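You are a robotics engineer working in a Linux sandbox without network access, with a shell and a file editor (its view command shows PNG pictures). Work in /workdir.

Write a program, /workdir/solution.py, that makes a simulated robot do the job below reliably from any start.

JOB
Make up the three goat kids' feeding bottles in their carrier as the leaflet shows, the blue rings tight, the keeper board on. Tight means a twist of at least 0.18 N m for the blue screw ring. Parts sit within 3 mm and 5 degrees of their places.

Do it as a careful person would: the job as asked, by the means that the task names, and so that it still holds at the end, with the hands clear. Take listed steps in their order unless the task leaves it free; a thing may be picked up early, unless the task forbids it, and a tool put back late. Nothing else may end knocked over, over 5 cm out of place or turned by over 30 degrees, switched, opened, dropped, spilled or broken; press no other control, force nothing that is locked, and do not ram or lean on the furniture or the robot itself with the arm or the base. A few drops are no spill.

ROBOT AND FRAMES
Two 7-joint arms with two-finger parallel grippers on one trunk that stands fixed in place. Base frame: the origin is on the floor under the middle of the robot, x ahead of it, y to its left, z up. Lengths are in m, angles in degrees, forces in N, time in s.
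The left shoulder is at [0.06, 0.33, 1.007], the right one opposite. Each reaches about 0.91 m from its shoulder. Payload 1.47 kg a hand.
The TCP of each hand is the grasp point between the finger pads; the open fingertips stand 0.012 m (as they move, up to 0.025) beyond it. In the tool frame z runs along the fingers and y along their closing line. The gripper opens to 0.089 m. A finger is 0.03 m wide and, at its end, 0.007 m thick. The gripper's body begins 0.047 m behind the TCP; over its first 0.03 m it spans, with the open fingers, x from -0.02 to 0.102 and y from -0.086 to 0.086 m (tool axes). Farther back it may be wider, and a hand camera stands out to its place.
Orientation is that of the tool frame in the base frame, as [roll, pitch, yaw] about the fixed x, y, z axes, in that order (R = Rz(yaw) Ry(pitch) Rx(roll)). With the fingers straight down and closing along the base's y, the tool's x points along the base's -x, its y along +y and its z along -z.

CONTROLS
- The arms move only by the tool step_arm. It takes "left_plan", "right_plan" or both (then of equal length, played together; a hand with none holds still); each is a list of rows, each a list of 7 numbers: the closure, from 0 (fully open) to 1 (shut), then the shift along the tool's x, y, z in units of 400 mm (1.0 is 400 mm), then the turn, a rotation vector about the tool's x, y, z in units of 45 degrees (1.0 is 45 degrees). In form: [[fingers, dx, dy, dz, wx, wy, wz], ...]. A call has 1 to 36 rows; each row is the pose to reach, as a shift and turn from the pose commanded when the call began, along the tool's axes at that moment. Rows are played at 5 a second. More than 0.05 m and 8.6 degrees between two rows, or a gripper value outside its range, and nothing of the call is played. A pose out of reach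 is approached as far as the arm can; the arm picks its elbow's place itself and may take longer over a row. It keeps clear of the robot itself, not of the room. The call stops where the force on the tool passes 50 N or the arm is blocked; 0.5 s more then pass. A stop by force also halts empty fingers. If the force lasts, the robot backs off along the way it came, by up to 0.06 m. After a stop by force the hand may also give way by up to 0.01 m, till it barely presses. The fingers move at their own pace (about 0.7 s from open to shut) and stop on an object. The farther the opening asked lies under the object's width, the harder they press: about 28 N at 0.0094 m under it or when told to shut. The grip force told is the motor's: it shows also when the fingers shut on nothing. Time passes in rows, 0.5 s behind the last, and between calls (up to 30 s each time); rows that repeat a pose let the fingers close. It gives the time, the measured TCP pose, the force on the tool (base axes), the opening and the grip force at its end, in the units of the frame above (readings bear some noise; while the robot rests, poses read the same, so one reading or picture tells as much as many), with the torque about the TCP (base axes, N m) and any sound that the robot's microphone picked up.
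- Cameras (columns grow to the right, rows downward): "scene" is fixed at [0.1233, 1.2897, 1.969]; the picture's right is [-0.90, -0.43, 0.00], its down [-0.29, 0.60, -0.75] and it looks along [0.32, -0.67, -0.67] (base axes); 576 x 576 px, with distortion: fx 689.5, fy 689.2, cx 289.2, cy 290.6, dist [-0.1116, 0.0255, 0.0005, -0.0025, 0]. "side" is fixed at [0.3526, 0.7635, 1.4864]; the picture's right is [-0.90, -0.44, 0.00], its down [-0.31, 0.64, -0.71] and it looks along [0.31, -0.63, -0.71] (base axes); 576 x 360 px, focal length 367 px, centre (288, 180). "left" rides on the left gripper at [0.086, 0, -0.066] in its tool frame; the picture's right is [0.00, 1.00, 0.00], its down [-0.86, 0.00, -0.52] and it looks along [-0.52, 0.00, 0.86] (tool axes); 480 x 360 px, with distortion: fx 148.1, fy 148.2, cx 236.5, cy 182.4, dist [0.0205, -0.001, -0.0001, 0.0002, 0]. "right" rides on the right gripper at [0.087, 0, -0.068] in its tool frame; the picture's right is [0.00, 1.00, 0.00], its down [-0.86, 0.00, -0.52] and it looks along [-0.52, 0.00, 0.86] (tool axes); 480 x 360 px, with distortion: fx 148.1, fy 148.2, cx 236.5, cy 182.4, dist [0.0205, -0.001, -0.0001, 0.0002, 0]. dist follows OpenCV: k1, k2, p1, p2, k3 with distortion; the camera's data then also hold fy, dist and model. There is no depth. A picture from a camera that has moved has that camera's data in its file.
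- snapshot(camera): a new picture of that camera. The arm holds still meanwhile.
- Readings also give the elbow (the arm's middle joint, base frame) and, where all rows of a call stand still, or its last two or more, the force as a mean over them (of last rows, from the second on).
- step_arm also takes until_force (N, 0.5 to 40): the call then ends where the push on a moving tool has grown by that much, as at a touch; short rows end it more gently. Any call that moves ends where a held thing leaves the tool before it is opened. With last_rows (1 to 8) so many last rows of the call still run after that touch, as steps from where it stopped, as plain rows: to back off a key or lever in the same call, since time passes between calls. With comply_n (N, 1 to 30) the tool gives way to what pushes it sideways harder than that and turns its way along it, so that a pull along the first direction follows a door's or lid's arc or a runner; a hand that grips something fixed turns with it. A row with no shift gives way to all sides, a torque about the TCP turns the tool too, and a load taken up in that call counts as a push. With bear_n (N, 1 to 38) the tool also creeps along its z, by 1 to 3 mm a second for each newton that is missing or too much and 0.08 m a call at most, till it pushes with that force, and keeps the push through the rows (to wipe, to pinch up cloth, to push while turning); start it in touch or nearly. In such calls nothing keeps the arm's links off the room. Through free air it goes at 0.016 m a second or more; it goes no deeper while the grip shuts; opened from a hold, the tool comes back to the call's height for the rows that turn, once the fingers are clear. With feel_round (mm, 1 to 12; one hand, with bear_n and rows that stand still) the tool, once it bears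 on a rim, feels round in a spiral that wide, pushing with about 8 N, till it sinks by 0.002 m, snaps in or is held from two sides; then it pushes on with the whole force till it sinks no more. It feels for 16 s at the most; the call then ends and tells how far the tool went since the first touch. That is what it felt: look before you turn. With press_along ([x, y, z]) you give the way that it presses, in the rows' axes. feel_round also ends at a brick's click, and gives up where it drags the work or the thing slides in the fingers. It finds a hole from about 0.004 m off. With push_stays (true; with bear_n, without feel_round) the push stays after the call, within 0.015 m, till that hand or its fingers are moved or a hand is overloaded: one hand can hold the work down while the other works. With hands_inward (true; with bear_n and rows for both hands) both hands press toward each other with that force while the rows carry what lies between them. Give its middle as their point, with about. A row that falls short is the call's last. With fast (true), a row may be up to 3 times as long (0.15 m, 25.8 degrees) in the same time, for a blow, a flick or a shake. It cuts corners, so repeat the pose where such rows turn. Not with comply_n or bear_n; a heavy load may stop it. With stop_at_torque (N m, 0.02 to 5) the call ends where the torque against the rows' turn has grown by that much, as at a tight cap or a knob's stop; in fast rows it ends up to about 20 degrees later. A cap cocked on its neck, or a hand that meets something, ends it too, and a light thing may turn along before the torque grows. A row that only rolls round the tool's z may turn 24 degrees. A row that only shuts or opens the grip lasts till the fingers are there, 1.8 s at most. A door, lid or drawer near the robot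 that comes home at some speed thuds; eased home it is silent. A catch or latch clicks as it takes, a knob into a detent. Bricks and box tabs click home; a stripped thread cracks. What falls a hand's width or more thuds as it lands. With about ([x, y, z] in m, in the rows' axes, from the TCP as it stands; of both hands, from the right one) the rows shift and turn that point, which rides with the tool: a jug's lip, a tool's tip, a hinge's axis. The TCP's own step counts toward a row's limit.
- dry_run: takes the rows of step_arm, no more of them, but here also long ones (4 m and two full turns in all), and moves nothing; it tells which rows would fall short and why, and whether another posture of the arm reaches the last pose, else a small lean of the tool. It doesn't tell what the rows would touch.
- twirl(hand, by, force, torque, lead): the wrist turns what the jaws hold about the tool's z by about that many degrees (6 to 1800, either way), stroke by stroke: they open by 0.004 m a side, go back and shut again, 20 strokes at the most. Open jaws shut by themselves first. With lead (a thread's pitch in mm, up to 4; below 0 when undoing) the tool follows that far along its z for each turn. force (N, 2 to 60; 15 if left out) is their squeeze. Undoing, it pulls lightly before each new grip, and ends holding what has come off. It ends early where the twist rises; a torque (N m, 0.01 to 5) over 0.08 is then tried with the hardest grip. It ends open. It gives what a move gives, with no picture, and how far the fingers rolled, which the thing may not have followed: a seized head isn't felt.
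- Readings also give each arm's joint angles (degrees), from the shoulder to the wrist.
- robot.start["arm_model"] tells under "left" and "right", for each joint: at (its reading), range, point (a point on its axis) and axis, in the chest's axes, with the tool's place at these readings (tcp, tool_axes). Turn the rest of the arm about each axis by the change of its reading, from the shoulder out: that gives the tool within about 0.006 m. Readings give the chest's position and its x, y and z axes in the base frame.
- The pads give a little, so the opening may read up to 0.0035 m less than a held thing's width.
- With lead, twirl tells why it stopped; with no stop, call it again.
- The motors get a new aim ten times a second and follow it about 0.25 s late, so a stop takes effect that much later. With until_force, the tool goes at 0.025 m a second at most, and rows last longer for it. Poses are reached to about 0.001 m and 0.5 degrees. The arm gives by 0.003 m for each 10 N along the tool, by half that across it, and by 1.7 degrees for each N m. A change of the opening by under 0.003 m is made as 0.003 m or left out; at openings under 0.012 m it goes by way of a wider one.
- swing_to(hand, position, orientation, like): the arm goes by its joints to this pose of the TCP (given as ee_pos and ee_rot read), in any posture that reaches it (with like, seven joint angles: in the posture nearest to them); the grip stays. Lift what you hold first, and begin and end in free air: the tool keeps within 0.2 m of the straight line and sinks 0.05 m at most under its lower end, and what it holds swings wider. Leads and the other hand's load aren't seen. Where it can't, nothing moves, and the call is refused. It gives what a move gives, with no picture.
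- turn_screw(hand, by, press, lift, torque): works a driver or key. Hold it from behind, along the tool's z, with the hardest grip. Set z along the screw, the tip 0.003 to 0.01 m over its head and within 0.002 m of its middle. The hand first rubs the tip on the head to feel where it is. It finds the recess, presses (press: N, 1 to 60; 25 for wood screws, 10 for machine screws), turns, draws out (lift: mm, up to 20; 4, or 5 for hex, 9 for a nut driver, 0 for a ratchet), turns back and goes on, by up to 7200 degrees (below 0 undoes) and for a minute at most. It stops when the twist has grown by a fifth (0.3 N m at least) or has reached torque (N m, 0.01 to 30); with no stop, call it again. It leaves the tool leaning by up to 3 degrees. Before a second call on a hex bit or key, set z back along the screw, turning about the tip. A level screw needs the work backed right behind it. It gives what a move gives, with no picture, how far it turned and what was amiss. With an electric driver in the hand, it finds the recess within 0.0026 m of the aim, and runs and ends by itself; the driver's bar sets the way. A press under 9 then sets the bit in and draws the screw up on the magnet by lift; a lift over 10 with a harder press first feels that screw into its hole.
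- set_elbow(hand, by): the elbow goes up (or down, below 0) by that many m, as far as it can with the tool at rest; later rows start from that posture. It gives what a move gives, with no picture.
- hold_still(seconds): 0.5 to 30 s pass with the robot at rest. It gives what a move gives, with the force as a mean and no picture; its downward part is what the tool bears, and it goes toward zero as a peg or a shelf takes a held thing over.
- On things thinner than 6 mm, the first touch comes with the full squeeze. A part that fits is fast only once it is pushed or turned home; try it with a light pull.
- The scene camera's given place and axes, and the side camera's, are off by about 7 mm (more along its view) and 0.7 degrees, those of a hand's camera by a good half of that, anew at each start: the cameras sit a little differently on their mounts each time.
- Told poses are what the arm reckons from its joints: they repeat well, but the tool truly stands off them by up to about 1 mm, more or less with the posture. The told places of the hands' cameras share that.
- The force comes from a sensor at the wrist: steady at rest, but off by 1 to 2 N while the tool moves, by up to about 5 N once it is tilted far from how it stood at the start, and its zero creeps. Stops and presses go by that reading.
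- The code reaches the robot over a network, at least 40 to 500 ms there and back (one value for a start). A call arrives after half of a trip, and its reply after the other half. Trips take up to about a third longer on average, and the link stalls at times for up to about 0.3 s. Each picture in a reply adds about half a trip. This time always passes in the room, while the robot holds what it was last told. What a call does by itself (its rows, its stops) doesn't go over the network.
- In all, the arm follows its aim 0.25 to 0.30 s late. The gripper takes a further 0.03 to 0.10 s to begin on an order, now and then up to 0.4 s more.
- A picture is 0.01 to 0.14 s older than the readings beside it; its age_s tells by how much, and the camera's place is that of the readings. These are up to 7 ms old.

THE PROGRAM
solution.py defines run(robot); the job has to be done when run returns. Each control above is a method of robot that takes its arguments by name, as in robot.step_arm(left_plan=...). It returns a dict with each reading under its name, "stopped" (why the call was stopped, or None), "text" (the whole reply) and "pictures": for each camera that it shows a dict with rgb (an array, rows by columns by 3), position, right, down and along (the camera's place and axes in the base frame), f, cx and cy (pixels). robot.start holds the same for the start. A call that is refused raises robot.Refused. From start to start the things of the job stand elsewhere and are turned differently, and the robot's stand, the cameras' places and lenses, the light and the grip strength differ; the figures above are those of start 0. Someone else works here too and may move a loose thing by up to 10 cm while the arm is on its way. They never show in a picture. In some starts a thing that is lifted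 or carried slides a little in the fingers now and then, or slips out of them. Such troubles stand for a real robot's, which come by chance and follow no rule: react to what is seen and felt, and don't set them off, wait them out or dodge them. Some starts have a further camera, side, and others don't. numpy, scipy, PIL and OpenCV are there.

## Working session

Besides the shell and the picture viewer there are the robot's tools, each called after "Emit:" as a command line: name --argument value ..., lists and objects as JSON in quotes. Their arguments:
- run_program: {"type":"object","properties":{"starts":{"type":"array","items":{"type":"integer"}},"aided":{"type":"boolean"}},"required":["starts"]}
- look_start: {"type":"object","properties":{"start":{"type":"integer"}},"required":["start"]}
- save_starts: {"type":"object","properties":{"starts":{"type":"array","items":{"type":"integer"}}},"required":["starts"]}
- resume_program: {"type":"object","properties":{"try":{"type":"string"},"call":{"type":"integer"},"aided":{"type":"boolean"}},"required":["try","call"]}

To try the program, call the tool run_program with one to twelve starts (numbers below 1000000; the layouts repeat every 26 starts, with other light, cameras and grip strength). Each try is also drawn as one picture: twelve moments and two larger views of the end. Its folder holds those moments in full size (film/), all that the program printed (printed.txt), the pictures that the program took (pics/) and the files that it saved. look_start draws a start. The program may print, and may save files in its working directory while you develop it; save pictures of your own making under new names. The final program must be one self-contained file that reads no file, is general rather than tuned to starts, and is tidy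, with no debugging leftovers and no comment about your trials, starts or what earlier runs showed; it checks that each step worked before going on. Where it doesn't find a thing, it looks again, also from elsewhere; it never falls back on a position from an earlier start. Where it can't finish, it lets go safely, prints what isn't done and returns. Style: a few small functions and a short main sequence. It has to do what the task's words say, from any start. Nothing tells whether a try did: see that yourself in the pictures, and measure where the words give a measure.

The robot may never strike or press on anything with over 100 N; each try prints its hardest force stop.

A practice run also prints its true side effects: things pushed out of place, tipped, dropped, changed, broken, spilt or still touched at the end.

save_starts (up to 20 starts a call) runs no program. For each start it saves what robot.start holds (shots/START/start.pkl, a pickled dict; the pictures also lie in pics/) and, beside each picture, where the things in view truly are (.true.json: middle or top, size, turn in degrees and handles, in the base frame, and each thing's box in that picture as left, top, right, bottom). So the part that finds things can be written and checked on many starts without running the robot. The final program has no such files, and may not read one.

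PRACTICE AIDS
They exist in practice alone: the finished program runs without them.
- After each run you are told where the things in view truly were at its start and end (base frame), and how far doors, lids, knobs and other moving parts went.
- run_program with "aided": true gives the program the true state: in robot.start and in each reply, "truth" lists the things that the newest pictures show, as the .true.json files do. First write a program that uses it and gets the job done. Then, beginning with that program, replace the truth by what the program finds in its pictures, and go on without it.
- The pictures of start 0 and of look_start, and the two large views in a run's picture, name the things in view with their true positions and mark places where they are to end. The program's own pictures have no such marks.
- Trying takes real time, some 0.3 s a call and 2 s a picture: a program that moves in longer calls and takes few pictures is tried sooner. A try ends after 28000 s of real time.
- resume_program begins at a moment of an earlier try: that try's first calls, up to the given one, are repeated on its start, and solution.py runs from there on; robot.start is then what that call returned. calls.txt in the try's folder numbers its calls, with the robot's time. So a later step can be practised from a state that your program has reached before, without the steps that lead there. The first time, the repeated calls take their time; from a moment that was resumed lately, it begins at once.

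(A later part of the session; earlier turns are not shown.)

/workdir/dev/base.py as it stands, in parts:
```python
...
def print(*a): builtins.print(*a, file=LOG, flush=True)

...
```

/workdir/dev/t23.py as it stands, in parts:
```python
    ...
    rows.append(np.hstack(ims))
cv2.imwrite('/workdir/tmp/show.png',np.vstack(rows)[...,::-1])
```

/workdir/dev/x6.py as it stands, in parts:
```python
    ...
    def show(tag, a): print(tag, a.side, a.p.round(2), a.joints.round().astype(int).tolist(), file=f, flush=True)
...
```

Emit:
run_program --starts '[200,201,202,203,204,205,206,207,208,209,210,211]' --aided false

```text
start 200: the program ran to its end; ended at 809 s after 486 calls; force stops 0; side effects: none; picture: runs/036_start200/film.png
truly, at the start (base frame, m): wooden bottle carrier middle [0.718, 0.147, 0.807], turned -103.0 degrees; square feeding bottle middle [0.562, 0.378, 0.799], turned -98.0 degrees; yellow flow valve middle [0.568, -0.041, 0.751], turned -77.0 degrees; red rubber teat middle [0.648, -0.066, 0.764], turned -111.0 degrees; square feeding bottle middle [0.641, 0.533, 0.799], turned -71.0 degrees; yellow flow valve middle [0.58, -0.131, 0.751], turned -93.0 degrees; red rubber teat middle [0.678, -0.133, 0.764], turned -97.0 degrees; square feeding bottle middle [0.713, 0.391, 0.799], turned -75.0 degrees; yellow flow valve middle [0.641, -0.262, 0.751], turned -86.0 degrees; red rubber teat middle [0.725, -0.25, 0.764], turned -89.0 degrees; dark keeper board middle [0.571, 0.168, 0.746], turned -80.0 degrees; blue screw ring middle [0.761, -0.082, 0.751], turned -5.0 degrees; blue screw ring middle [0.84, -0.138, 0.751], turned 8.0 degrees; blue screw ring middle [0.855, -0.214, 0.751], turned -2.0 degrees
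truly, at the end (base frame, m): wooden bottle carrier middle [0.718, 0.147, 0.807], turned -103.0 degrees; square feeding bottle middle [0.699, 0.065, 0.814], turned -105.0 degrees; yellow flow valve middle [0.719, 0.147, 0.876], turned -63.0 degrees; red rubber teat middle [0.7, 0.066, 0.899], turned -107.0 degrees; square feeding bottle middle [0.718, 0.147, 0.814], turned -105.0 degrees; yellow flow valve middle [0.7, 0.066, 0.876], turned -74.0 degrees; red rubber teat middle [0.719, 0.147, 0.899], turned -83.0 degrees; square feeding bottle middle [0.737, 0.229, 0.814], turned -105.0 degrees; yellow flow valve middle [0.737, 0.229, 0.876], turned -52.0 degrees; red rubber teat middle [0.737, 0.229, 0.899], turned -64.0 degrees; dark keeper board middle [0.719, 0.147, 0.862], turned -103.0 degrees; blue screw ring middle [0.699, 0.065, 0.87], turned 1.0 degrees; blue screw ring middle [0.718, 0.147, 0.87], turned 39.0 degrees; blue screw ring middle [0.737, 0.229, 0.87], turned 3.0 degrees

start 201: the program ran to its end; ended at 1021 s after 514 calls; force stops 0; side effects: none; picture: runs/036_start201/film.png
truly, at the start (base frame, m): wooden bottle carrier middle [0.705, 0.191, 0.807], turned -90.0 degrees; square feeding bottle middle [0.55, 0.399, 0.799], turned -87.0 degrees; yellow flow valve middle [0.651, -0.078, 0.751], turned -72.0 degrees; red rubber teat middle [0.611, -0.009, 0.764], turned -62.0 degrees; square feeding bottle middle [0.66, 0.529, 0.799], turned -110.0 degrees; yellow flow valve middle [0.654, -0.171, 0.751], turned -67.0 degrees; red rubber teat middle [0.724, -0.098, 0.764], turned -94.0 degrees; square feeding bottle middle [0.72, 0.386, 0.799], turned -91.0 degrees; yellow flow valve middle [0.59, -0.207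, 0.751], turned -59.0 degrees; red rubber teat middle [0.768, -0.242, 0.764], turned -70.0 degrees; dark keeper board middle [0.596, 0.186, 0.746], turned -84.0 degrees; blue screw ring middle [0.767, 0.001, 0.751], turned 9.0 degrees; blue screw ring middle [0.901, -0.115, 0.751], turned 17.0 degrees; blue screw ring middle [0.83, -0.066, 0.751], turned 0.0 degrees
truly, at the end (base frame, m): wooden bottle carrier middle [0.705, 0.191, 0.807], turned -90.0 degrees; square feeding bottle middle [0.705, 0.191, 0.814], turned -93.0 degrees; yellow flow valve middle [0.704, 0.107, 0.876], turned -59.0 degrees; red rubber teat middle [0.705, 0.107, 0.899], turned -50.0 degrees; square feeding bottle middle [0.705, 0.107, 0.814], turned -93.0 degrees; yellow flow valve middle [0.705, 0.275, 0.876], turned -31.0 degrees; red rubber teat middle [0.704, 0.192, 0.899], turned -73.0 degrees; square feeding bottle middle [0.705, 0.275, 0.814], turned -93.0 degrees; yellow flow valve middle [0.705, 0.191, 0.876], turned -28.0 degrees; red rubber teat middle [0.706, 0.275, 0.899], turned -31.0 degrees; dark keeper board middle [0.706, 0.191, 0.862], turned -90.0 degrees; blue screw ring middle [0.705, 0.191, 0.87], turned 0.0 degrees; blue screw ring middle [0.705, 0.275, 0.87], turned 12.0 degrees; blue screw ring middle [0.705, 0.107, 0.87], turned -20.0 degrees

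start 202: the program ran to its end; ended at 878 s after 502 calls; force stops 0; side effects: none; picture: runs/036_start202/film.png
truly, at the start (base frame, m): wooden bottle carrier middle [0.675, 0.158, 0.807], turned -89.0 degrees; square feeding bottle middle [0.606, 0.36, 0.799], turned -74.0 degrees; yellow flow valve middle [0.565, -0.064, 0.751], turned -78.0 degrees; red rubber teat middle [0.673, -0.069, 0.764], turned -100.0 degrees; square feeding bottle middle [0.573, 0.497, 0.799], turned -101.0 degrees; yellow flow valve middle [0.547, -0.136, 0.751], turned -108.0 degrees; red rubber teat middle [0.728, -0.165, 0.764], turned -86.0 degrees; square feeding bottle middle [0.715, 0.381, 0.799], turned -54.0 degrees; yellow flow valve middle [0.606, -0.168, 0.751], turned -90.0 degrees; red rubber teat middle [0.666, -0.15, 0.764], turned -102.0 degrees; dark keeper board middle [0.576, 0.141, 0.746], turned -91.0 degrees; blue screw ring middle [0.804, -0.004, 0.751], turned -9.0 degrees; blue screw ring middle [0.756, -0.07, 0.751], turned -5.0 degrees; blue screw ring middle [0.734, -0.242, 0.751], turned 6.0 degrees
truly, at the end (base frame, m): wooden bottle carrier middle [0.675, 0.158, 0.807], turned -89.0 degrees; square feeding bottle middle [0.675, 0.158, 0.814], turned -91.0 degrees; yellow flow valve middle [0.673, 0.243, 0.876], turned -48.0 degrees; red rubber teat middle [0.677, 0.074, 0.899], turned -90.0 degrees; square feeding bottle middle [0.673, 0.242, 0.814], turned -91.0 degrees; yellow flow valve middle [0.675, 0.158, 0.876], turned -83.0 degrees; red rubber teat middle [0.673, 0.242, 0.899], turned -55.0 degrees; square feeding bottle middle [0.677, 0.074, 0.814], turned -91.0 degrees; yellow flow valve middle [0.676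, 0.075, 0.876], turned -71.0 degrees; red rubber teat middle [0.675, 0.158, 0.899], turned -86.0 degrees; dark keeper board middle [0.675, 0.158, 0.862], turned -89.0 degrees; blue screw ring middle [0.675, 0.158, 0.87], turned 10.0 degrees; blue screw ring middle [0.677, 0.074, 0.87], turned -32.0 degrees; blue screw ring middle [0.673, 0.242, 0.87], turned 21.0 degrees

start 203: the program ran to its end; ended at 816 s after 479 calls; force stops 0; side effects: none; picture: runs/036_start203/film.png
truly, at the start (base frame, m): wooden bottle carrier middle [0.691, 0.148, 0.807], turned -87.0 degrees; square feeding bottle middle [0.561, 0.369, 0.799], turned -98.0 degrees; yellow flow valve middle [0.569, -0.069, 0.751], turned -104.0 degrees; red rubber teat middle [0.681, -0.04, 0.764], turned -105.0 degrees; square feeding bottle middle [0.63, 0.53, 0.799], turned -85.0 degrees; yellow flow valve middle [0.648, -0.11, 0.751], turned -101.0 degrees; red rubber teat middle [0.709, -0.129, 0.764], turned -94.0 degrees; square feeding bottle middle [0.642, 0.436, 0.799], turned -66.0 degrees; yellow flow valve middle [0.577, -0.165, 0.751], turned -96.0 degrees; red rubber teat middle [0.703, -0.234, 0.764], turned -58.0 degrees; dark keeper board middle [0.572, 0.15, 0.746], turned -86.0 degrees; blue screw ring middle [0.81, -0.019, 0.751], turned -15.0 degrees; blue screw ring middle [0.767, -0.103, 0.751], turned 7.0 degrees; blue screw ring middle [0.856, -0.22, 0.751], turned 22.0 degrees
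truly, at the end (base frame, m): wooden bottle carrier middle [0.691, 0.148, 0.807], turned -87.0 degrees; square feeding bottle middle [0.691, 0.148, 0.814], turned -89.0 degrees; red rubber teat middle [0.692, 0.148, 0.899], turned -148.0 degrees; square feeding bottle middle [0.687, 0.232, 0.814], turned -89.0 degrees; yellow flow valve middle [0.696, 0.064, 0.876], turned -86.0 degrees; red rubber teat middle [0.696, 0.064, 0.899], turned -89.0 degrees; square feeding bottle middle [0.696, 0.064, 0.814], turned -89.0 degrees; yellow flow valve middle [0.692, 0.148, 0.876], turned -61.0 degrees; red rubber teat middle [0.687, 0.233, 0.899], turned -27.0 degrees; dark keeper board middle [0.692, 0.148, 0.862], turned -87.0 degrees; blue screw ring middle [0.691, 0.148, 0.87], turned 11.0 degrees; blue screw ring middle [0.696, 0.064, 0.87], turned -27.0 degrees; blue screw ring middle [0.687, 0.232, 0.87], turned 35.0 degrees

start 204: the program ran to its end; ended at 882 s after 469 calls; force stops 0; side effects: none; picture: runs/036_start204/film.png
truly, at the start (base frame, m): wooden bottle carrier middle [0.729, 0.139, 0.807], turned -68.0 degrees; square feeding bottle middle [0.683, 0.345, 0.799], turned -88.0 degrees; yellow flow valve middle [0.586, -0.054, 0.751], turned -106.0 degrees; red rubber teat middle [0.652, -0.073, 0.764], turned -82.0 degrees; square feeding bottle middle [0.596, 0.453, 0.799], turned -63.0 degrees; yellow flow valve middle [0.553, -0.144, 0.751], turned -116.0 degrees; red rubber teat middle [0.666, -0.132, 0.764], turned -75.0 degrees; square feeding bottle middle [0.731, 0.452, 0.799], turned -58.0 degrees; yellow flow valve middle [0.592, -0.239, 0.751], turned -100.0 degrees; red rubber teat middle [0.687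, -0.214, 0.764], turned -120.0 degrees; dark keeper board middle [0.589, 0.177, 0.746], turned -89.0 degrees; blue screw ring middle [0.747, -0.083, 0.751], turned -16.0 degrees; blue screw ring middle [0.858, -0.081, 0.751], turned 29.0 degrees; blue screw ring middle [0.781, -0.168, 0.751], turned -26.0 degrees
truly, at the end (base frame, m): wooden bottle carrier middle [0.729, 0.139, 0.807], turned -68.0 degrees; square feeding bottle middle [0.698, 0.217, 0.814], turned -71.0 degrees; yellow flow valve middle [0.76, 0.06, 0.876], turned -91.0 degrees; red rubber teat middle [0.76, 0.061, 0.899], turned -65.0 degrees; square feeding bottle middle [0.729, 0.139, 0.814], turned -71.0 degrees; yellow flow valve middle [0.729, 0.139, 0.876], turned -94.0 degrees; red rubber teat middle [0.728, 0.139, 0.899], turned -58.0 degrees; square feeding bottle middle [0.76, 0.061, 0.814], turned -71.0 degrees; yellow flow valve middle [0.698, 0.217, 0.876], turned -57.0 degrees; red rubber teat middle [0.698, 0.216, 0.899], turned -95.0 degrees; dark keeper board middle [0.729, 0.139, 0.862], turned -69.0 degrees; blue screw ring middle [0.76, 0.061, 0.87], turned -9.0 degrees; blue screw ring middle [0.698, 0.217, 0.87], turned 55.0 degrees; blue screw ring middle [0.729, 0.139, 0.87], turned 5.0 degrees

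start 205: the program ran to its end; ended at 1011 s after 624 calls; force stops 0; side effects: none; picture: runs/036_start205/film.png
truly, at the start (base frame, m): wooden bottle carrier middle [0.707, 0.144, 0.807], turned -80.0 degrees; square feeding bottle middle [0.559, 0.391, 0.799], turned -101.0 degrees; yellow flow valve middle [0.57, 0.004, 0.751], turned -77.0 degrees; red rubber teat middle [0.685, -0.071, 0.764], turned -97.0 degrees; square feeding bottle middle [0.57, 0.523, 0.799], turned -60.0 degrees; yellow flow valve middle [0.547, -0.113, 0.751], turned -123.0 degrees; red rubber teat middle [0.692, -0.138, 0.764], turned -89.0 degrees; square feeding bottle middle [0.694, 0.409, 0.799], turned -83.0 degrees; yellow flow valve middle [0.618, -0.112, 0.751], turned -67.0 degrees; red rubber teat middle [0.677, -0.251, 0.764], turned -96.0 degrees; dark keeper board middle [0.557, 0.188, 0.746], turned -93.0 degrees; blue screw ring middle [0.769, -0.088, 0.751], turned -4.0 degrees; blue screw ring middle [0.858, -0.164, 0.751], turned -14.0 degrees; blue screw ring middle [0.777, -0.161, 0.751], turned 26.0 degrees
truly, at the end (base frame, m): wooden bottle carrier middle [0.706, 0.144, 0.807], turned -81.0 degrees; square feeding bottle middle [0.693, 0.227, 0.814], turned -83.0 degrees; yellow flow valve middle [0.693, 0.227, 0.876], turned -40.0 degrees; red rubber teat middle [0.72, 0.06, 0.899], turned -93.0 degrees; square feeding bottle middle [0.72, 0.061, 0.814], turned -83.0 degrees; yellow flow valve middle [0.72, 0.061, 0.876], turned -107.0 degrees; red rubber teat middle [0.706, 0.143, 0.899], turned -68.0 degrees; square feeding bottle middle [0.706, 0.144, 0.814], turned -83.0 degrees; yellow flow valve middle [0.707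, 0.144, 0.876], turned -46.0 degrees; red rubber teat middle [0.693, 0.226, 0.899], turned -53.0 degrees; dark keeper board middle [0.707, 0.144, 0.862], turned -81.0 degrees; blue screw ring middle [0.72, 0.061, 0.87], turned -22.0 degrees; blue screw ring middle [0.693, 0.227, 0.87], turned -2.0 degrees; blue screw ring middle [0.706, 0.144, 0.87], turned 59.0 degrees

start 206: the program ran to its end; ended at 752 s after 478 calls; force stops 0; side effects: none; picture: runs/036_start206/film.png
truly, at the start (base frame, m): wooden bottle carrier middle [0.699, 0.167, 0.807], turned -85.0 degrees; square feeding bottle middle [0.549, 0.39, 0.799], turned -91.0 degrees; yellow flow valve middle [0.577, -0.054, 0.751], turned -87.0 degrees; red rubber teat middle [0.704, -0.045, 0.764], turned -108.0 degrees; square feeding bottle middle [0.729, 0.52, 0.799], turned -89.0 degrees; yellow flow valve middle [0.553, -0.112, 0.751], turned -99.0 degrees; red rubber teat middle [0.682, -0.116, 0.764], turned -63.0 degrees; square feeding bottle middle [0.806, 0.309, 0.799], turned -97.0 degrees; yellow flow valve middle [0.559, -0.213, 0.751], turned -74.0 degrees; red rubber teat middle [0.654, -0.248, 0.764], turned -98.0 degrees; dark keeper board middle [0.573, 0.193, 0.746], turned -89.0 degrees; blue screw ring middle [0.797, 0.018, 0.751], turned -18.0 degrees; blue screw ring middle [0.867, -0.116, 0.751], turned -25.0 degrees; blue screw ring middle [0.758, -0.229, 0.751], turned -26.0 degrees
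truly, at the end (base frame, m): wooden bottle carrier middle [0.7, 0.167, 0.807], turned -85.0 degrees; square feeding bottle middle [0.706, 0.083, 0.814], turned -88.0 degrees; yellow flow valve middle [0.707, 0.083, 0.876], turned -79.0 degrees; red rubber teat middle [0.699, 0.167, 0.899], turned -138.0 degrees; square feeding bottle middle [0.693, 0.251, 0.814], turned -88.0 degrees; yellow flow valve middle [0.699, 0.167, 0.876], turned -74.0 degrees; red rubber teat middle [0.707, 0.083, 0.899], turned -57.0 degrees; square feeding bottle middle [0.699, 0.167, 0.814], turned -88.0 degrees; yellow flow valve middle [0.693, 0.251, 0.876], turned -38.0 degrees; red rubber teat middle [0.693, 0.251, 0.899], turned -65.0 degrees; dark keeper board middle [0.7, 0.167, 0.862], turned -86.0 degrees; blue screw ring middle [0.699, 0.167, 0.87], turned -50.0 degrees; blue screw ring middle [0.693, 0.251, 0.87], turned -17.0 degrees; blue screw ring middle [0.706, 0.083, 0.87], turned -27.0 degrees

start 207: the program ran to its end; ended at 875 s after 489 calls; force stops 0; side effects: none; picture: runs/036_start207/film.png
truly, at the start (base frame, m): wooden bottle carrier middle [0.695, 0.15, 0.807], turned -94.0 degrees; square feeding bottle middle [0.568, 0.4, 0.799], turned -86.0 degrees; yellow flow valve middle [0.587, -0.033, 0.751], turned -57.0 degrees; red rubber teat middle [0.666, -0.039, 0.764], turned -54.0 degrees; square feeding bottle middle [0.656, 0.525, 0.799], turned -79.0 degrees; yellow flow valve middle [0.683, -0.181, 0.751], turned -106.0 degrees; red rubber teat middle [0.649, -0.118, 0.764], turned -97.0 degrees; square feeding bottle middle [0.674, 0.388, 0.799], turned -54.0 degrees; yellow flow valve middle [0.587, -0.121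, 0.751], turned -94.0 degrees; red rubber teat middle [0.762, -0.244, 0.764], turned -79.0 degrees; dark keeper board middle [0.569, 0.179, 0.746], turned -87.0 degrees; blue screw ring middle [0.75, -0.072, 0.751], turned -10.0 degrees; blue screw ring middle [0.847, -0.091, 0.751], turned -22.0 degrees; blue screw ring middle [0.778, -0.171, 0.751], turned -19.0 degrees
truly, at the end (base frame, m): wooden bottle carrier middle [0.695, 0.15, 0.807], turned -94.0 degrees; square feeding bottle middle [0.695, 0.15, 0.814], turned -97.0 degrees; yellow flow valve middle [0.695, 0.15, 0.876], turned -40.0 degrees; red rubber teat middle [0.695, 0.149, 0.899], turned -80.0 degrees; square feeding bottle middle [0.701, 0.233, 0.814], turned -96.0 degrees; yellow flow valve middle [0.701, 0.233, 0.876], turned -75.0 degrees; red rubber teat middle [0.689, 0.066, 0.899], turned -86.0 degrees; square feeding bottle middle [0.689, 0.066, 0.814], turned -96.0 degrees; yellow flow valve middle [0.689, 0.066, 0.876], turned -78.0 degrees; red rubber teat middle [0.701, 0.233, 0.899], turned -39.0 degrees; dark keeper board middle [0.696, 0.149, 0.862], turned -94.0 degrees; blue screw ring middle [0.689, 0.066, 0.87], turned -45.0 degrees; blue screw ring middle [0.701, 0.233, 0.87], turned -25.0 degrees; blue screw ring middle [0.695, 0.15, 0.87], turned 14.0 degrees

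start 208: the program ran to its end; ended at 839 s after 483 calls; force stops 0; side effects: none; picture: runs/036_start208/film.png
truly, at the start (base frame, m): wooden bottle carrier middle [0.729, 0.137, 0.807], turned -87.0 degrees; square feeding bottle middle [0.555, 0.38, 0.799], turned -103.0 degrees; yellow flow valve middle [0.568, -0.014, 0.751], turned -116.0 degrees; red rubber teat middle [0.714, -0.063, 0.764], turned -65.0 degrees; square feeding bottle middle [0.565, 0.515, 0.799], turned -71.0 degrees; yellow flow valve middle [0.605, -0.1, 0.751], turned -87.0 degrees; red rubber teat middle [0.728, -0.139, 0.764], turned -98.0 degrees; square feeding bottle middle [0.718, 0.391, 0.799], turned -105.0 degrees; yellow flow valve middle [0.619, -0.166, 0.751], turned -71.0 degrees; red rubber teat middle [0.695, -0.215, 0.764], turned -81.0 degrees; dark keeper board middle [0.592, 0.185, 0.746], turned -101.0 degrees; blue screw ring middle [0.844, -0.05, 0.751], turned 24.0 degrees; blue screw ring middle [0.776, -0.054, 0.751], turned -4.0 degrees; blue screw ring middle [0.795, -0.155, 0.751], turned -22.0 degrees
truly, at the end (base frame, m): wooden bottle carrier middle [0.729, 0.137, 0.807], turned -87.0 degrees; square feeding bottle middle [0.729, 0.137, 0.814], turned -90.0 degrees; yellow flow valve middle [0.725, 0.22, 0.876], turned -96.0 degrees; red rubber teat middle [0.732, 0.052, 0.899], turned -88.0 degrees; square feeding bottle middle [0.733, 0.053, 0.814], turned -90.0 degrees; yellow flow valve middle [0.732, 0.052, 0.876], turned -75.0 degrees; red rubber teat middle [0.728, 0.136, 0.899], turned -73.0 degrees; square feeding bottle middle [0.725, 0.221, 0.814], turned -90.0 degrees; yellow flow valve middle [0.728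, 0.136, 0.876], turned -44.0 degrees; red rubber teat middle [0.724, 0.22, 0.899], turned -59.0 degrees; dark keeper board middle [0.729, 0.137, 0.862], turned -88.0 degrees; blue screw ring middle [0.725, 0.221, 0.87], turned 17.0 degrees; blue screw ring middle [0.729, 0.137, 0.87], turned -8.0 degrees; blue screw ring middle [0.733, 0.053, 0.87], turned -29.0 degrees

start 209: the program ran to its end; ended at 868 s after 509 calls; force stops 0; side effects: none; picture: runs/036_start209/film.png
truly, at the start (base frame, m): wooden bottle carrier middle [0.75, 0.152, 0.807], turned -97.0 degrees; square feeding bottle middle [0.625, 0.331, 0.799], turned -77.0 degrees; yellow flow valve middle [0.652, -0.133, 0.751], turned -82.0 degrees; red rubber teat middle [0.668, -0.068, 0.764], turned -86.0 degrees; square feeding bottle middle [0.661, 0.528, 0.799], turned -60.0 degrees; yellow flow valve middle [0.582, -0.092, 0.751], turned -123.0 degrees; red rubber teat middle [0.739, -0.176, 0.764], turned -96.0 degrees; square feeding bottle middle [0.746, 0.366, 0.799], turned -94.0 degrees; yellow flow valve middle [0.586, -0.217, 0.751], turned -80.0 degrees; red rubber teat middle [0.655, -0.191, 0.764], turned -92.0 degrees; dark keeper board middle [0.571, 0.125, 0.746], turned -83.0 degrees; blue screw ring middle [0.764, -0.061, 0.751], turned 30.0 degrees; blue screw ring middle [0.866, -0.152, 0.751], turned 3.0 degrees; blue screw ring middle [0.741, -0.251, 0.751], turned -7.0 degrees
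truly, at the end (base frame, m): wooden bottle carrier middle [0.75, 0.152, 0.807], turned -97.0 degrees; square feeding bottle middle [0.739, 0.068, 0.814], turned -100.0 degrees; yellow flow valve middle [0.739, 0.068, 0.876], turned -69.0 degrees; red rubber teat middle [0.739, 0.068, 0.899], turned -75.0 degrees; square feeding bottle middle [0.75, 0.152, 0.814], turned -99.0 degrees; yellow flow valve middle [0.749, 0.152, 0.876], turned -105.0 degrees; red rubber teat middle [0.76, 0.235, 0.899], turned -66.0 degrees; square feeding bottle middle [0.76, 0.235, 0.814], turned -100.0 degrees; yellow flow valve middle [0.76, 0.235, 0.876], turned -44.0 degrees; red rubber teat middle [0.749, 0.152, 0.899], turned -70.0 degrees; dark keeper board middle [0.75, 0.151, 0.862], turned -98.0 degrees; blue screw ring middle [0.739, 0.068, 0.87], turned -2.0 degrees; blue screw ring middle [0.76, 0.235, 0.87], turned 5.0 degrees; blue screw ring middle [0.75, 0.152, 0.87], turned 26.0 degrees

start 210: the program ran to its end; ended at 744 s after 462 calls; force stops 0; side effects: none; picture: runs/036_start210/film.png
truly, at the start (base frame, m): wooden bottle carrier middle [0.717, 0.18, 0.807], turned -90.0 degrees; square feeding bottle middle [0.625, 0.412, 0.799], turned -93.0 degrees; yellow flow valve middle [0.573, -0.028, 0.751], turned -105.0 degrees; red rubber teat middle [0.647, -0.029, 0.764], turned -117.0 degrees; square feeding bottle middle [0.606, 0.53, 0.799], turned -59.0 degrees; yellow flow valve middle [0.558, -0.113, 0.751], turned -87.0 degrees; red rubber teat middle [0.735, -0.141, 0.764], turned -120.0 degrees; square feeding bottle middle [0.74, 0.467, 0.799], turned -81.0 degrees; yellow flow valve middle [0.668, -0.096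, 0.751], turned -92.0 degrees; red rubber teat middle [0.649, -0.231, 0.764], turned -76.0 degrees; dark keeper board middle [0.6, 0.196, 0.746], turned -94.0 degrees; blue screw ring middle [0.771, -0.039, 0.751], turned 25.0 degrees; blue screw ring middle [0.808, -0.112, 0.751], turned -25.0 degrees; blue screw ring middle [0.745, -0.251, 0.751], turned -7.0 degrees
truly, at the end (base frame, m): wooden bottle carrier middle [0.717, 0.18, 0.807], turned -90.0 degrees; square feeding bottle middle [0.716, 0.264, 0.814], turned -92.0 degrees; yellow flow valve middle [0.715, 0.264, 0.876], turned -79.0 degrees; red rubber teat middle [0.717, 0.096, 0.899], turned -108.0 degrees; square feeding bottle middle [0.717, 0.096, 0.814], turned -92.0 degrees; yellow flow valve middle [0.716, 0.18, 0.876], turned -60.0 degrees; red rubber teat middle [0.716, 0.263, 0.899], turned -91.0 degrees; square feeding bottle middle [0.717, 0.18, 0.814], turned -92.0 degrees; yellow flow valve middle [0.717, 0.096, 0.876], turned -81.0 degrees; red rubber teat middle [0.716, 0.18, 0.899], turned -48.0 degrees; dark keeper board middle [0.717, 0.18, 0.862], turned -90.0 degrees; blue screw ring middle [0.717, 0.096, 0.87], turned -1.0 degrees; blue screw ring middle [0.717, 0.18, 0.87], turned 6.0 degrees; blue screw ring middle [0.716, 0.264, 0.87], turned 4.0 degrees

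start 211: the program ran to its end; ended at 818 s after 500 calls; force stops 0; side effects: none; picture: runs/036_start211/film.png
truly, at the start (base frame, m): wooden bottle carrier middle [0.729, 0.147, 0.807], turned -85.0 degrees; square feeding bottle middle [0.617, 0.328, 0.799], turned -79.0 degrees; yellow flow valve middle [0.556, -0.063, 0.751], turned -68.0 degrees; red rubber teat middle [0.649, -0.064, 0.764], turned -100.0 degrees; square feeding bottle middle [0.697, 0.531, 0.799], turned -89.0 degrees; yellow flow valve middle [0.567, -0.132, 0.751], turned -82.0 degrees; red rubber teat middle [0.745, -0.164, 0.764], turned -108.0 degrees; square feeding bottle middle [0.708, 0.397, 0.799], turned -98.0 degrees; yellow flow valve middle [0.621, -0.193, 0.751], turned -117.0 degrees; red rubber teat middle [0.683, -0.224, 0.764], turned -77.0 degrees; dark keeper board middle [0.586, 0.122, 0.746], turned -89.0 degrees; blue screw ring middle [0.745, -0.079, 0.751], turned 28.0 degrees; blue screw ring middle [0.832, -0.025, 0.751], turned 34.0 degrees; blue screw ring middle [0.88, -0.106, 0.751], turned 23.0 degrees
truly, at the end (base frame, m): wooden bottle carrier middle [0.73, 0.147, 0.807], turned -85.0 degrees; square feeding bottle middle [0.737, 0.064, 0.814], turned -88.0 degrees; yellow flow valve middle [0.729, 0.148, 0.876], turned -47.0 degrees; red rubber teat middle [0.737, 0.064, 0.899], turned -96.0 degrees; square feeding bottle middle [0.723, 0.231, 0.814], turned -88.0 degrees; yellow flow valve middle [0.737, 0.064, 0.876], turned -67.0 degrees; red rubber teat middle [0.723, 0.232, 0.899], turned -82.0 degrees; square feeding bottle middle [0.73, 0.147, 0.814], turned -88.0 degrees; yellow flow valve middle [0.723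, 0.231, 0.876], turned -87.0 degrees; red rubber teat middle [0.729, 0.148, 0.899], turned -53.0 degrees; dark keeper board middle [0.73, 0.147, 0.862], turned -85.0 degrees; blue screw ring middle [0.737, 0.064, 0.87], turned -7.0 degrees; blue screw ring middle [0.73, 0.147, 0.87], turned 28.0 degrees; blue screw ring middle [0.723, 0.231, 0.87], turned 31.0 degrees
```

```bash
cd /workdir; cat src/*.py | cmp - solution.py && echo "solution = clean build"; ls runs/036_start203 runs/036_start203/film; for d in runs/036_*; do echo "$d printed: $(wc -c < $d/printed.txt) bytes, pics $(ls $d/pics/*.png | wc -l)"; done; head -c 400 runs/036_start205/printed.txt; head -12 runs/036_start205/calls.txt | cut -c1-220
```

```text
solution = clean build
runs/036_start203:
calls.txt
film
film.png
pics
printed.txt
solution.py

runs/036_start203/film:
00_0s.png
01_26s.png
02_81s.png
03_112s.png
04_149s.png
05_213s.png
06_265s.png
07_367s.png
08_456s.png
09_565s.png
10_775s.png
11_816s.png
runs/036_start200 printed: 0 bytes, pics 72
runs/036_start201 printed: 0 bytes, pics 76
runs/036_start202 printed: 0 bytes, pics 80
runs/036_start203 printed: 0 bytes, pics 72
runs/036_start204 printed: 0 bytes, pics 68
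runs/036_start205 printed: 0 bytes, pics 71
runs/036_start206 printed: 0 bytes, pics 71
runs/036_start207 printed: 0 bytes, pics 71
runs/036_start208 printed: 0 bytes, pics 71
runs/036_start209 printed: 0 bytes, pics 76
runs/036_start210 printed: 0 bytes, pics 68
runs/036_start211 printed: 0 bytes, pics 80
1 3.2 s swing_to
2 6.5 s swing_to
3 9.3 s step_arm
4 9.5 s snapshot
5 12.6 s step_arm
6 12.8 s snapshot
7 16.8 s step_arm
8 17.0 s snapshot
9 19.7 s step_arm
10 19.9 s snapshot
11 22.2 s step_arm
12 24.1 s swing_to
```

View /workdir/runs/036_start203/film.png

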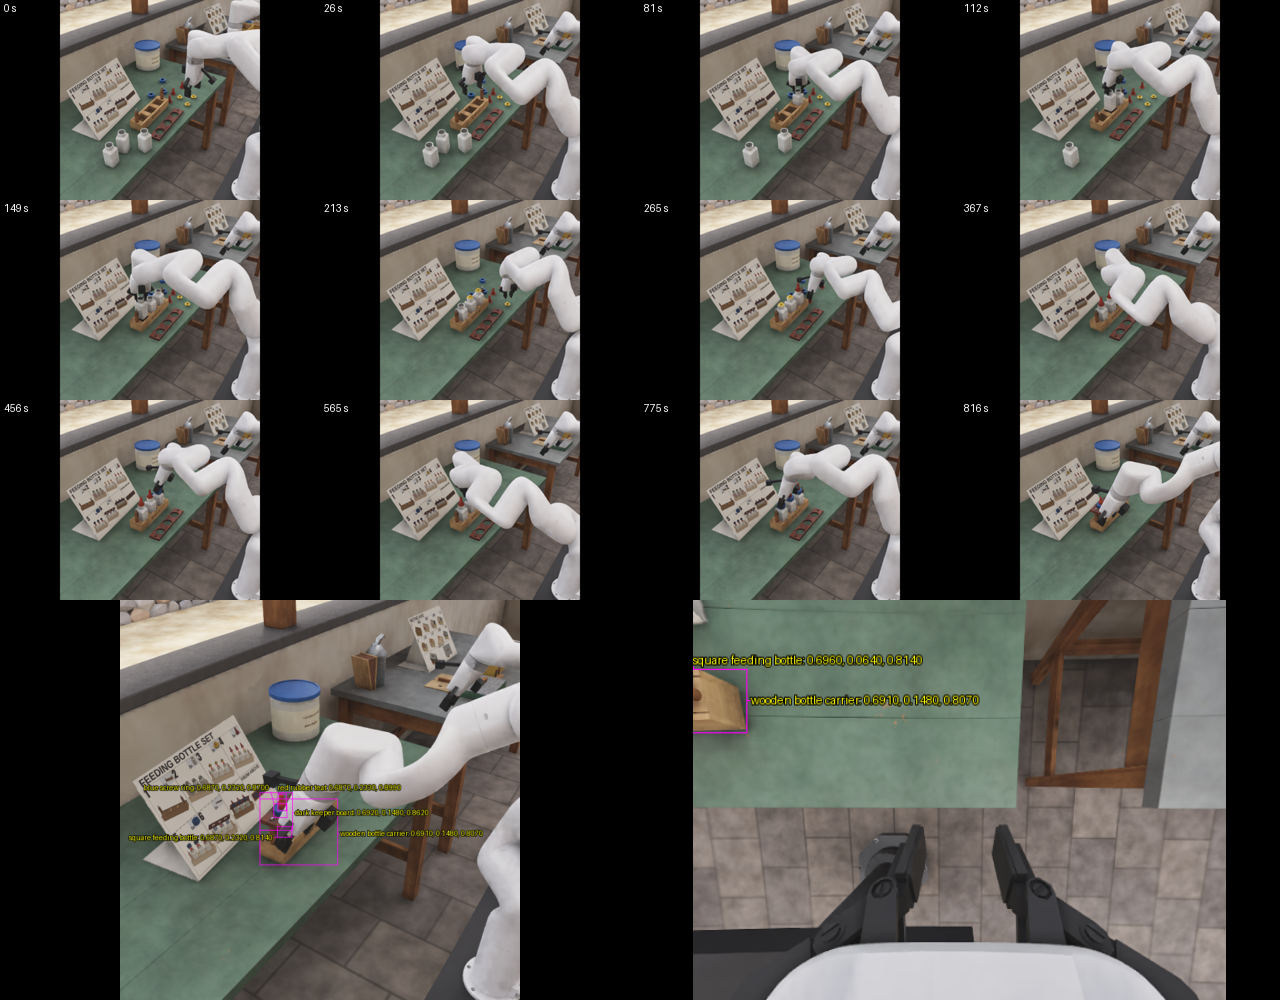

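```bash
cd /workdir && ls runs/036_start203/pics/*.png | xargs -n1 basename | tr '\n' ' '; cat > dev/sheet.py <<'E'
# contact sheet of a run's own pictures: sheet.py RUN first last [cols]
import sys,glob,cv2,numpy as np
run,a,b=sys.argv[1],int(sys.argv[2]),int(sys.argv[3]); cols=int(sys.argv[4]) if len(sys.argv)>4 else 5
fs=[f for f in sorted(glob.glob(f'/workdir/runs/{run}/pics/*.png')) if 'left' in f.split('/')[-1] or 'right' in f.split('/')[-1]]
ims=[]
for f in fs[a:b]:
    im=cv2.imread(f)[20:290,60:420].copy(); cv2.putText(im,f.split('/')[-1][:-4],(4,18),0,.6,(0,255,255),2); ims.append(im)
while len(ims)%cols: ims.append(np.zeros_like(ims[0]))
cv2.imwrite('/workdir/tmp/show.png',np.vstack([np.hstack(ims[i:i+cols]) for i in range(0,len(ims),cols)]))
E
python3 dev/sheet.py 036_start203 31 46
```

```text
000_left.png 000_right.png 000_scene.png 000_side.png 005_right.png 008_right.png 010_right.png 013_right.png 018_left.png 020_left.png 023_left.png 025_left.png 028_left.png 031_left.png 034_left.png 039_left.png 047_left.png 050_left.png 053_left.png 059_left.png 070_left.png 073_left.png 076_left.png 082_left.png 090_left.png 092_left.png 095_left.png 100_left.png 110_left.png 113_left.png 116_left.png 124_left.png 130_left.png 133_left.png 136_left.png 141_left.png 148_left.png 150_left.png 154_left.png 161_left.png 168_left.png 170_left.png 174_left.png 178_left.png 185_left.png 189_right.png 192_right.png 200_right.png 212_left.png 215_left.png 220_left.png 230_left.png 232_left.png 235_left.png 239_left.png 311_right.png 313_right.png 317_right.png 324_right.png 336_left.png 339_left.png 343_left.png 414_right.png 417_right.png 421_right.png 433_left.png 436_left.png 443_left.png 509_left.png 512_left.png 519_left.png 525_left.png 
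```

View /workdir/tmp/show.png

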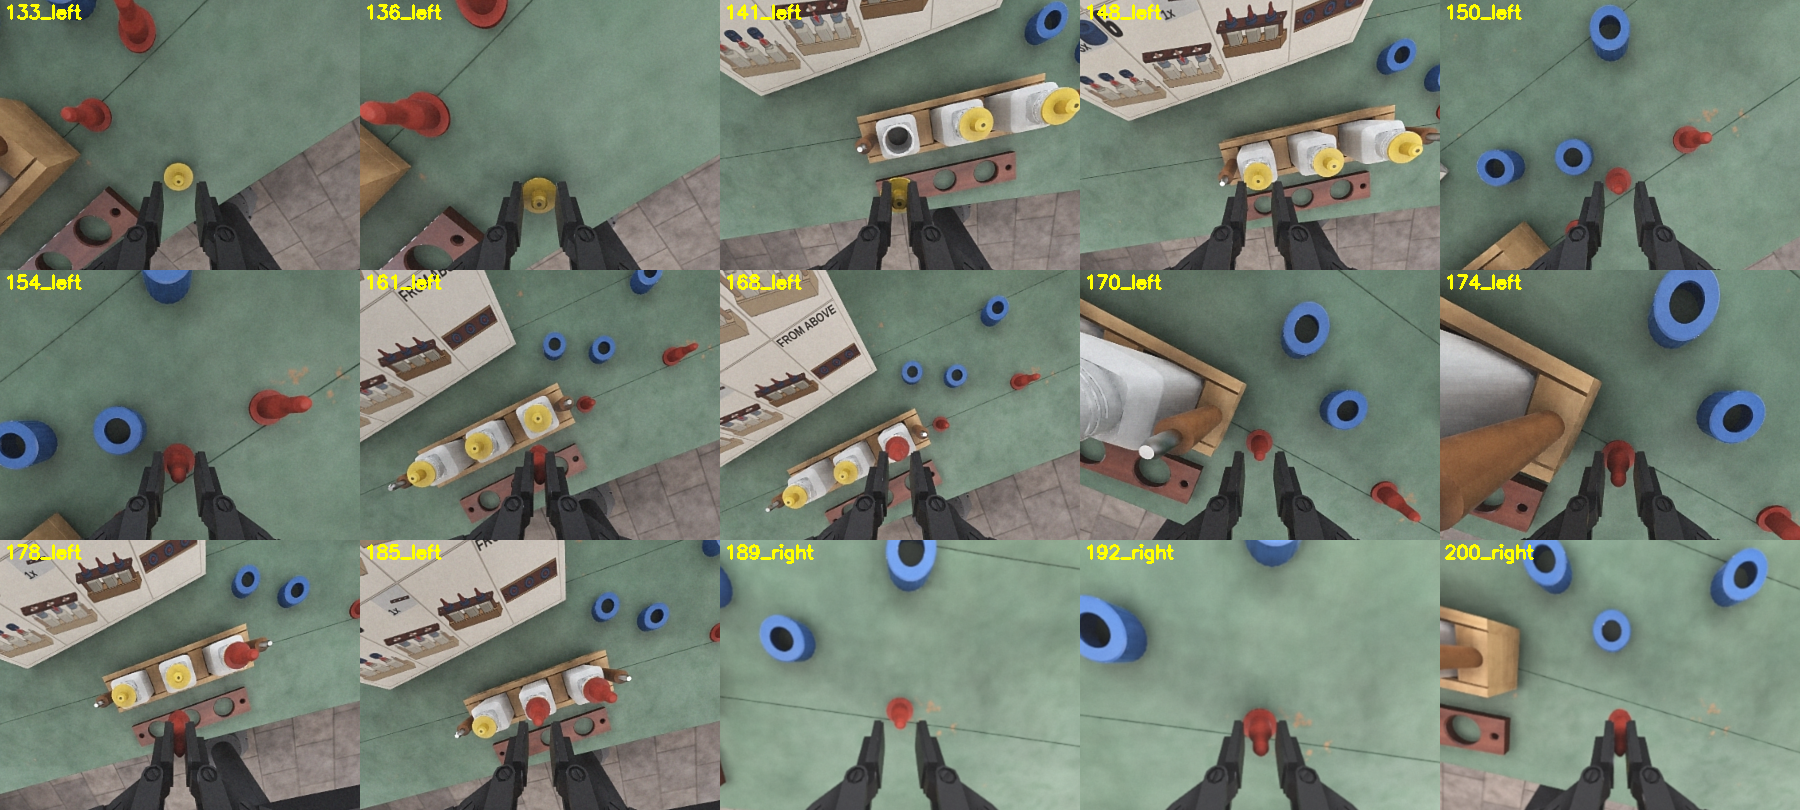

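```bash
cd /workdir && cat > dev/seq.py <<'E'
# runs of calls between pictures that hold hold_still calls (= screwing)
import sys,glob
for d in sorted(glob.glob(f'/workdir/runs/{sys.argv[1]}*')):
    L=[l.split() for l in open(d+'/calls.txt') if l.strip()]; segs=[[]]
    for l in L:
        if l[3]=='snapshot': segs.append([])
        else: segs[-1].append(l)
    print(d.split('/')[-1],[(s[0][0],len(s),sum(l[3]=='hold_still' for l in s)) for s in segs if any(l[3]=='hold_still' for l in s)])
    if len(sys.argv)>2:
        for s in segs:
            if any(l[3]=='hold_still' for l in s):
                t=[float(l[1]) for l in s]; print('  ',s[0][0],' '.join(('H' if l[3]=='hold_still' else '%.1f'%(b-a)) for l,a,b in zip(s[1:],t,t[1:])))
E
python3 dev/seq.py 036; python3 dev/seq.py 036_start205 v; ls runs/036_start205/pics/*.png | xargs -n1 basename | tr '\n' ' ' | sed 's/.png//g'
```

```text
036_start200 [('221', 59, 10), ('311', 64, 11), ('402', 63, 10)]
036_start201 [('248', 62, 10), ('341', 59, 10), ('429', 59, 10)]
036_start202 [('230', 64, 10), ('326', 62, 11), ('417', 64, 10)]
036_start203 [('207', 66, 11), ('304', 66, 11), ('399', 62, 10)]
036_start204 [('204', 66, 12), ('298', 66, 12), ('390', 63, 11)]
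036_start205 [('220', 122, 35), ('367', 79, 18), ('473', 131, 37)]
036_start206 [('216', 62, 11), ('307', 68, 11), ('400', 62, 10)]
036_start207 [('221', 66, 10), ('314', 60, 10), ('406', 62, 10)]
036_start208 [('227', 62, 11), ('315', 62, 11), ('405', 60, 11)]
036_start209 [('243', 63, 10), ('335', 64, 10), ('426', 62, 11)]
036_start210 [('196', 61, 11), ('289', 64, 12), ('383', 63, 11)]
036_start211 [('243', 63, 11), ('335', 59, 11), ('424', 61, 11)]
036_start205 [('220', 122, 35), ('367', 79, 18), ('473', 131, 37)]
   220 3.0 3.7 1.5 1.2 3.1 2.0 1.1 1.2 H 1.7 4.1 1.2 2.2 1.1 1.2 H 1.7 4.1 1.2 2.2 1.1 1.2 1.2 H 1.6 4.2 1.2 2.1 H 1.7 4.2 1.1 2.4 1.1 1.2 1.3 H 1.7 4.1 1.2 2.9 2.0 1.2 1.1 H 1.6 1.9 H 0.9 H 0.9 H 1.0 H 0.9 H 1.0 H 1.0 H 1.2 2.2 1.9 1.2 1.2 H 1.7 1.0 H 1.0 H 1.0 H 0.9 H 1.0 H 1.0 H 0.9 H 1.4 1.2 1.1 1.2 1.2 H 1.7 1.0 H 1.0 H 0.9 H 1.0 H 1.0 H 1.0 H 1.2 H 1.3 1.1 H 1.7 1.0 H 1.0 H 1.0 H 0.9 H 0.9 H 1.2 1.3 3.8 1.6 4.6
   367 3.0 3.7 1.5 1.2 1.7 1.2 H 1.7 4.2 1.1 2.5 1.2 H 1.7 4.1 1.2 2.9 1.9 1.2 1.2 H 1.7 4.1 1.2 2.2 1.2 H 1.7 4.1 1.2 2.2 1.1 1.2 1.1 H 1.7 4.2 1.1 2.2 1.1 1.2 1.1 H 1.7 1.9 H 0.9 H 0.9 H 1.0 H 1.0 H 1.0 H 0.9 H 1.2 1.3 1.2 1.1 1.2 H 1.7 1.1 H 1.0 H 0.9 H 1.0 H 1.2 1.3 3.3 1.6 4.7
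   473 3.0 1.3 1.1 3.5 1.6 1.1 2.3 1.2 H 1.9 4.6 1.2 2.3 1.1 1.2 1.1 H 1.7 4.8 1.1 2.3 1.1 1.2 1.1 H 1.7 4.2 1.1 2.2 1.1 1.2 1.1 H 2.1 4.2 1.2 2.1 1.1 1.2 1.2 H 1.9 4.1 1.2 2.1 1.2 1.1 1.2 H 1.7 1.8 H 1.0 H 1.0 H 0.9 H 1.0 H 1.0 H 0.9 H 1.1 1.6 1.2 1.1 1.2 H 1.6 1.1 H 1.0 H 0.9 H 1.0 H 1.0 H 1.0 H 1.0 H 1.1 1.0 1.2 1.2 1.1 H 1.7 1.0 H 0.9 H 1.0 H 0.9 H 1.0 H 1.0 H 1.0 H 1.2 0.9 1.2 1.1 1.2 H 1.7 1.0 H 0.9 H 1.0 H 0.9 H 0.9 H 1.0 H 1.0 H 1.1 1.4 6.0
000_left 000_right 000_scene 000_side 005_right 008_right 010_right 013_right 018_left 020_left 023_left 025_left 028_left 031_left 034_left 043_left 054_left 057_left 060_left 065_left 073_left 076_left 079_left 084_left 094_left 096_left 100_left 108_left 116_left 118_left 121_left 126_left 136_left 138_left 141_left 149_left 157_left 159_left 163_left 167_left 173_left 176_left 179_left 187_left 195_left 200_right 203_right 211_right 220_left 223_left 230_left 240_left 242_left 245_left 253_left 383_right 386_right 390_right 399_left 402_left 408_left 492_right 495_right 500_right 512_left 515_left 519_left 655_left 658_left 665_left 674_left 
```

View /workdir/runs/036_start205/film.png

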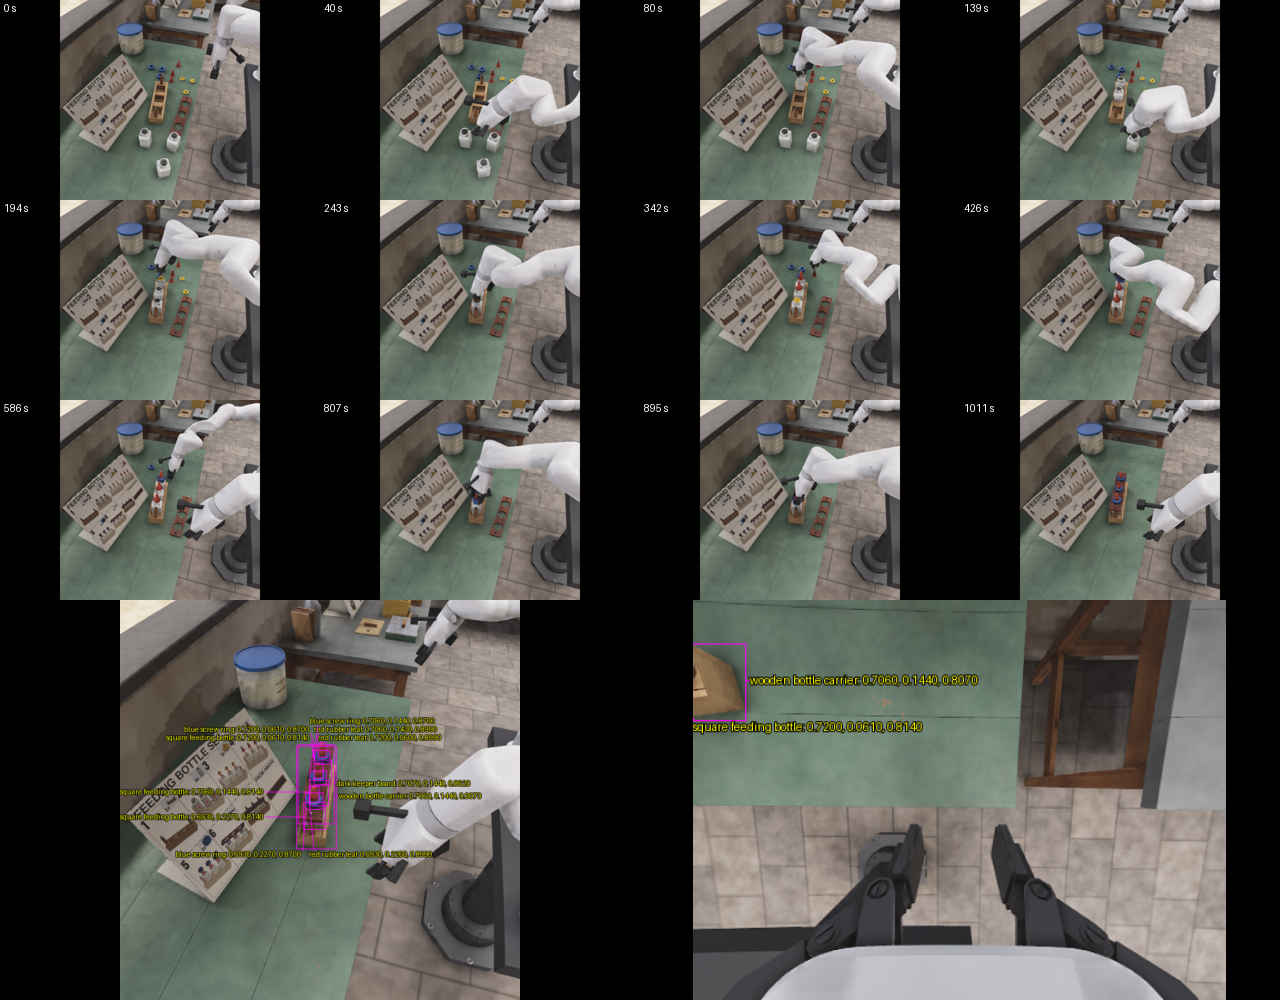

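```bash
cd /workdir; sed -n 250,282p runs/036_start205/calls.txt | tr '\n' ';'; grep -h "twist" runs/033_start106/log.txt | head -14; grep -h "screwed twist" runs/0{16,19,26,28,33}_*/log.txt | awk '{print $4}' | sort -n | uniq -c | tr '\n' ';'; for d in runs/0{16,19,26,28,33}_*; do echo "$(grep -c '    twist' $d/log.txt) $d"; done | sort -rn | head -6
```

```text
250 446.3 s step_arm;251 450.5 s step_arm;252 451.6 s step_arm;253 454.0 s step_arm;254 455.1 s step_arm;255 456.3 s step_arm;256 457.6 s step_arm;257 458.8 s hold_still;258 460.5 s step_arm;259 464.6 s step_arm;260 465.8 s step_arm;261 468.7 s step_arm;262 470.7 s step_arm;263 471.9 s step_arm;264 473.0 s step_arm;265 474.3 s hold_still;266 475.9 s step_arm;267 477.8 s step_arm;268 479.0 s hold_still;269 479.9 s step_arm;270 481.2 s hold_still;271 482.1 s step_arm;272 483.3 s hold_still;273 484.3 s step_arm;274 485.5 s hold_still;275 486.4 s step_arm;276 487.6 s hold_still;277 488.6 s step_arm;278 489.8 s hold_still;279 490.8 s step_arm;280 492.1 s hold_still;281 493.3 s step_arm;282 495.5 s step_arm; 388.3     twist 0.000 h50 f [-0.1 -0.3  0.3] z 0.9014 open 0.0511
 402.4     twist -0.021 h50 f [-0.6 -0.2  0.2] z 0.8998 open 0.0508
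 416.4     twist 0.010 h50 f [-0.3 -0.3  0.1] z 0.8985 open 0.0504
 429.4     twist 0.011 h50 f [-0.2 -0.5  0.4] z 0.8978 open 0.0511
 443.4     twist 0.001 h50 f [-0.4 -0.5  0.2] z 0.8972 open 0.0504
 457.8     twist -0.000 h50 f [-0.4 -0.4  0.2] z 0.8978 open 0.0508
 462.8     twist 0.020 h18 f [-0.7 -0.5  0.3] z 0.8975 open 0.0436
 464.9     twist 0.089 h16 f [-0.8  0.2  0.3] z 0.8973 open 0.0436
 467.2     twist 0.200 h14 f [-0.4 -0.1  0.1] z 0.8973 open 0.0432
 469.4     twist 0.240 h12 f [-0.6 -0.2  0.4] z 0.8973 open 0.0432
 471.6     twist 0.261 h10 f [-0.4 -0.4  0.5] z 0.8972 open 0.0432
 471.6   screwed twist 0.26
 552.2     twist 0.000 h57 f [-0.5 -0.7  0.4] z 0.9008 open 0.0504
 566.2     twist -0.011 h57 f [-0.7 -0.7  0.4] z 0.8999 open 0.0508
     11 0.26;     11 0.27;     13 0.28;     15 0.29;     14 0.30;      9 0.31;      9 0.32;      4 0.33;      8 0.34;      5 0.35;      3 0.36;      3 0.37;      2 0.38;      4 0.40;      3 0.41;      1 0.42;      1 0.43;      1 0.48;131 runs/028_start64
61 runs/026_start37
57 runs/033_start115
52 runs/016_start3
50 runs/028_start60
49 runs/028_start59
```

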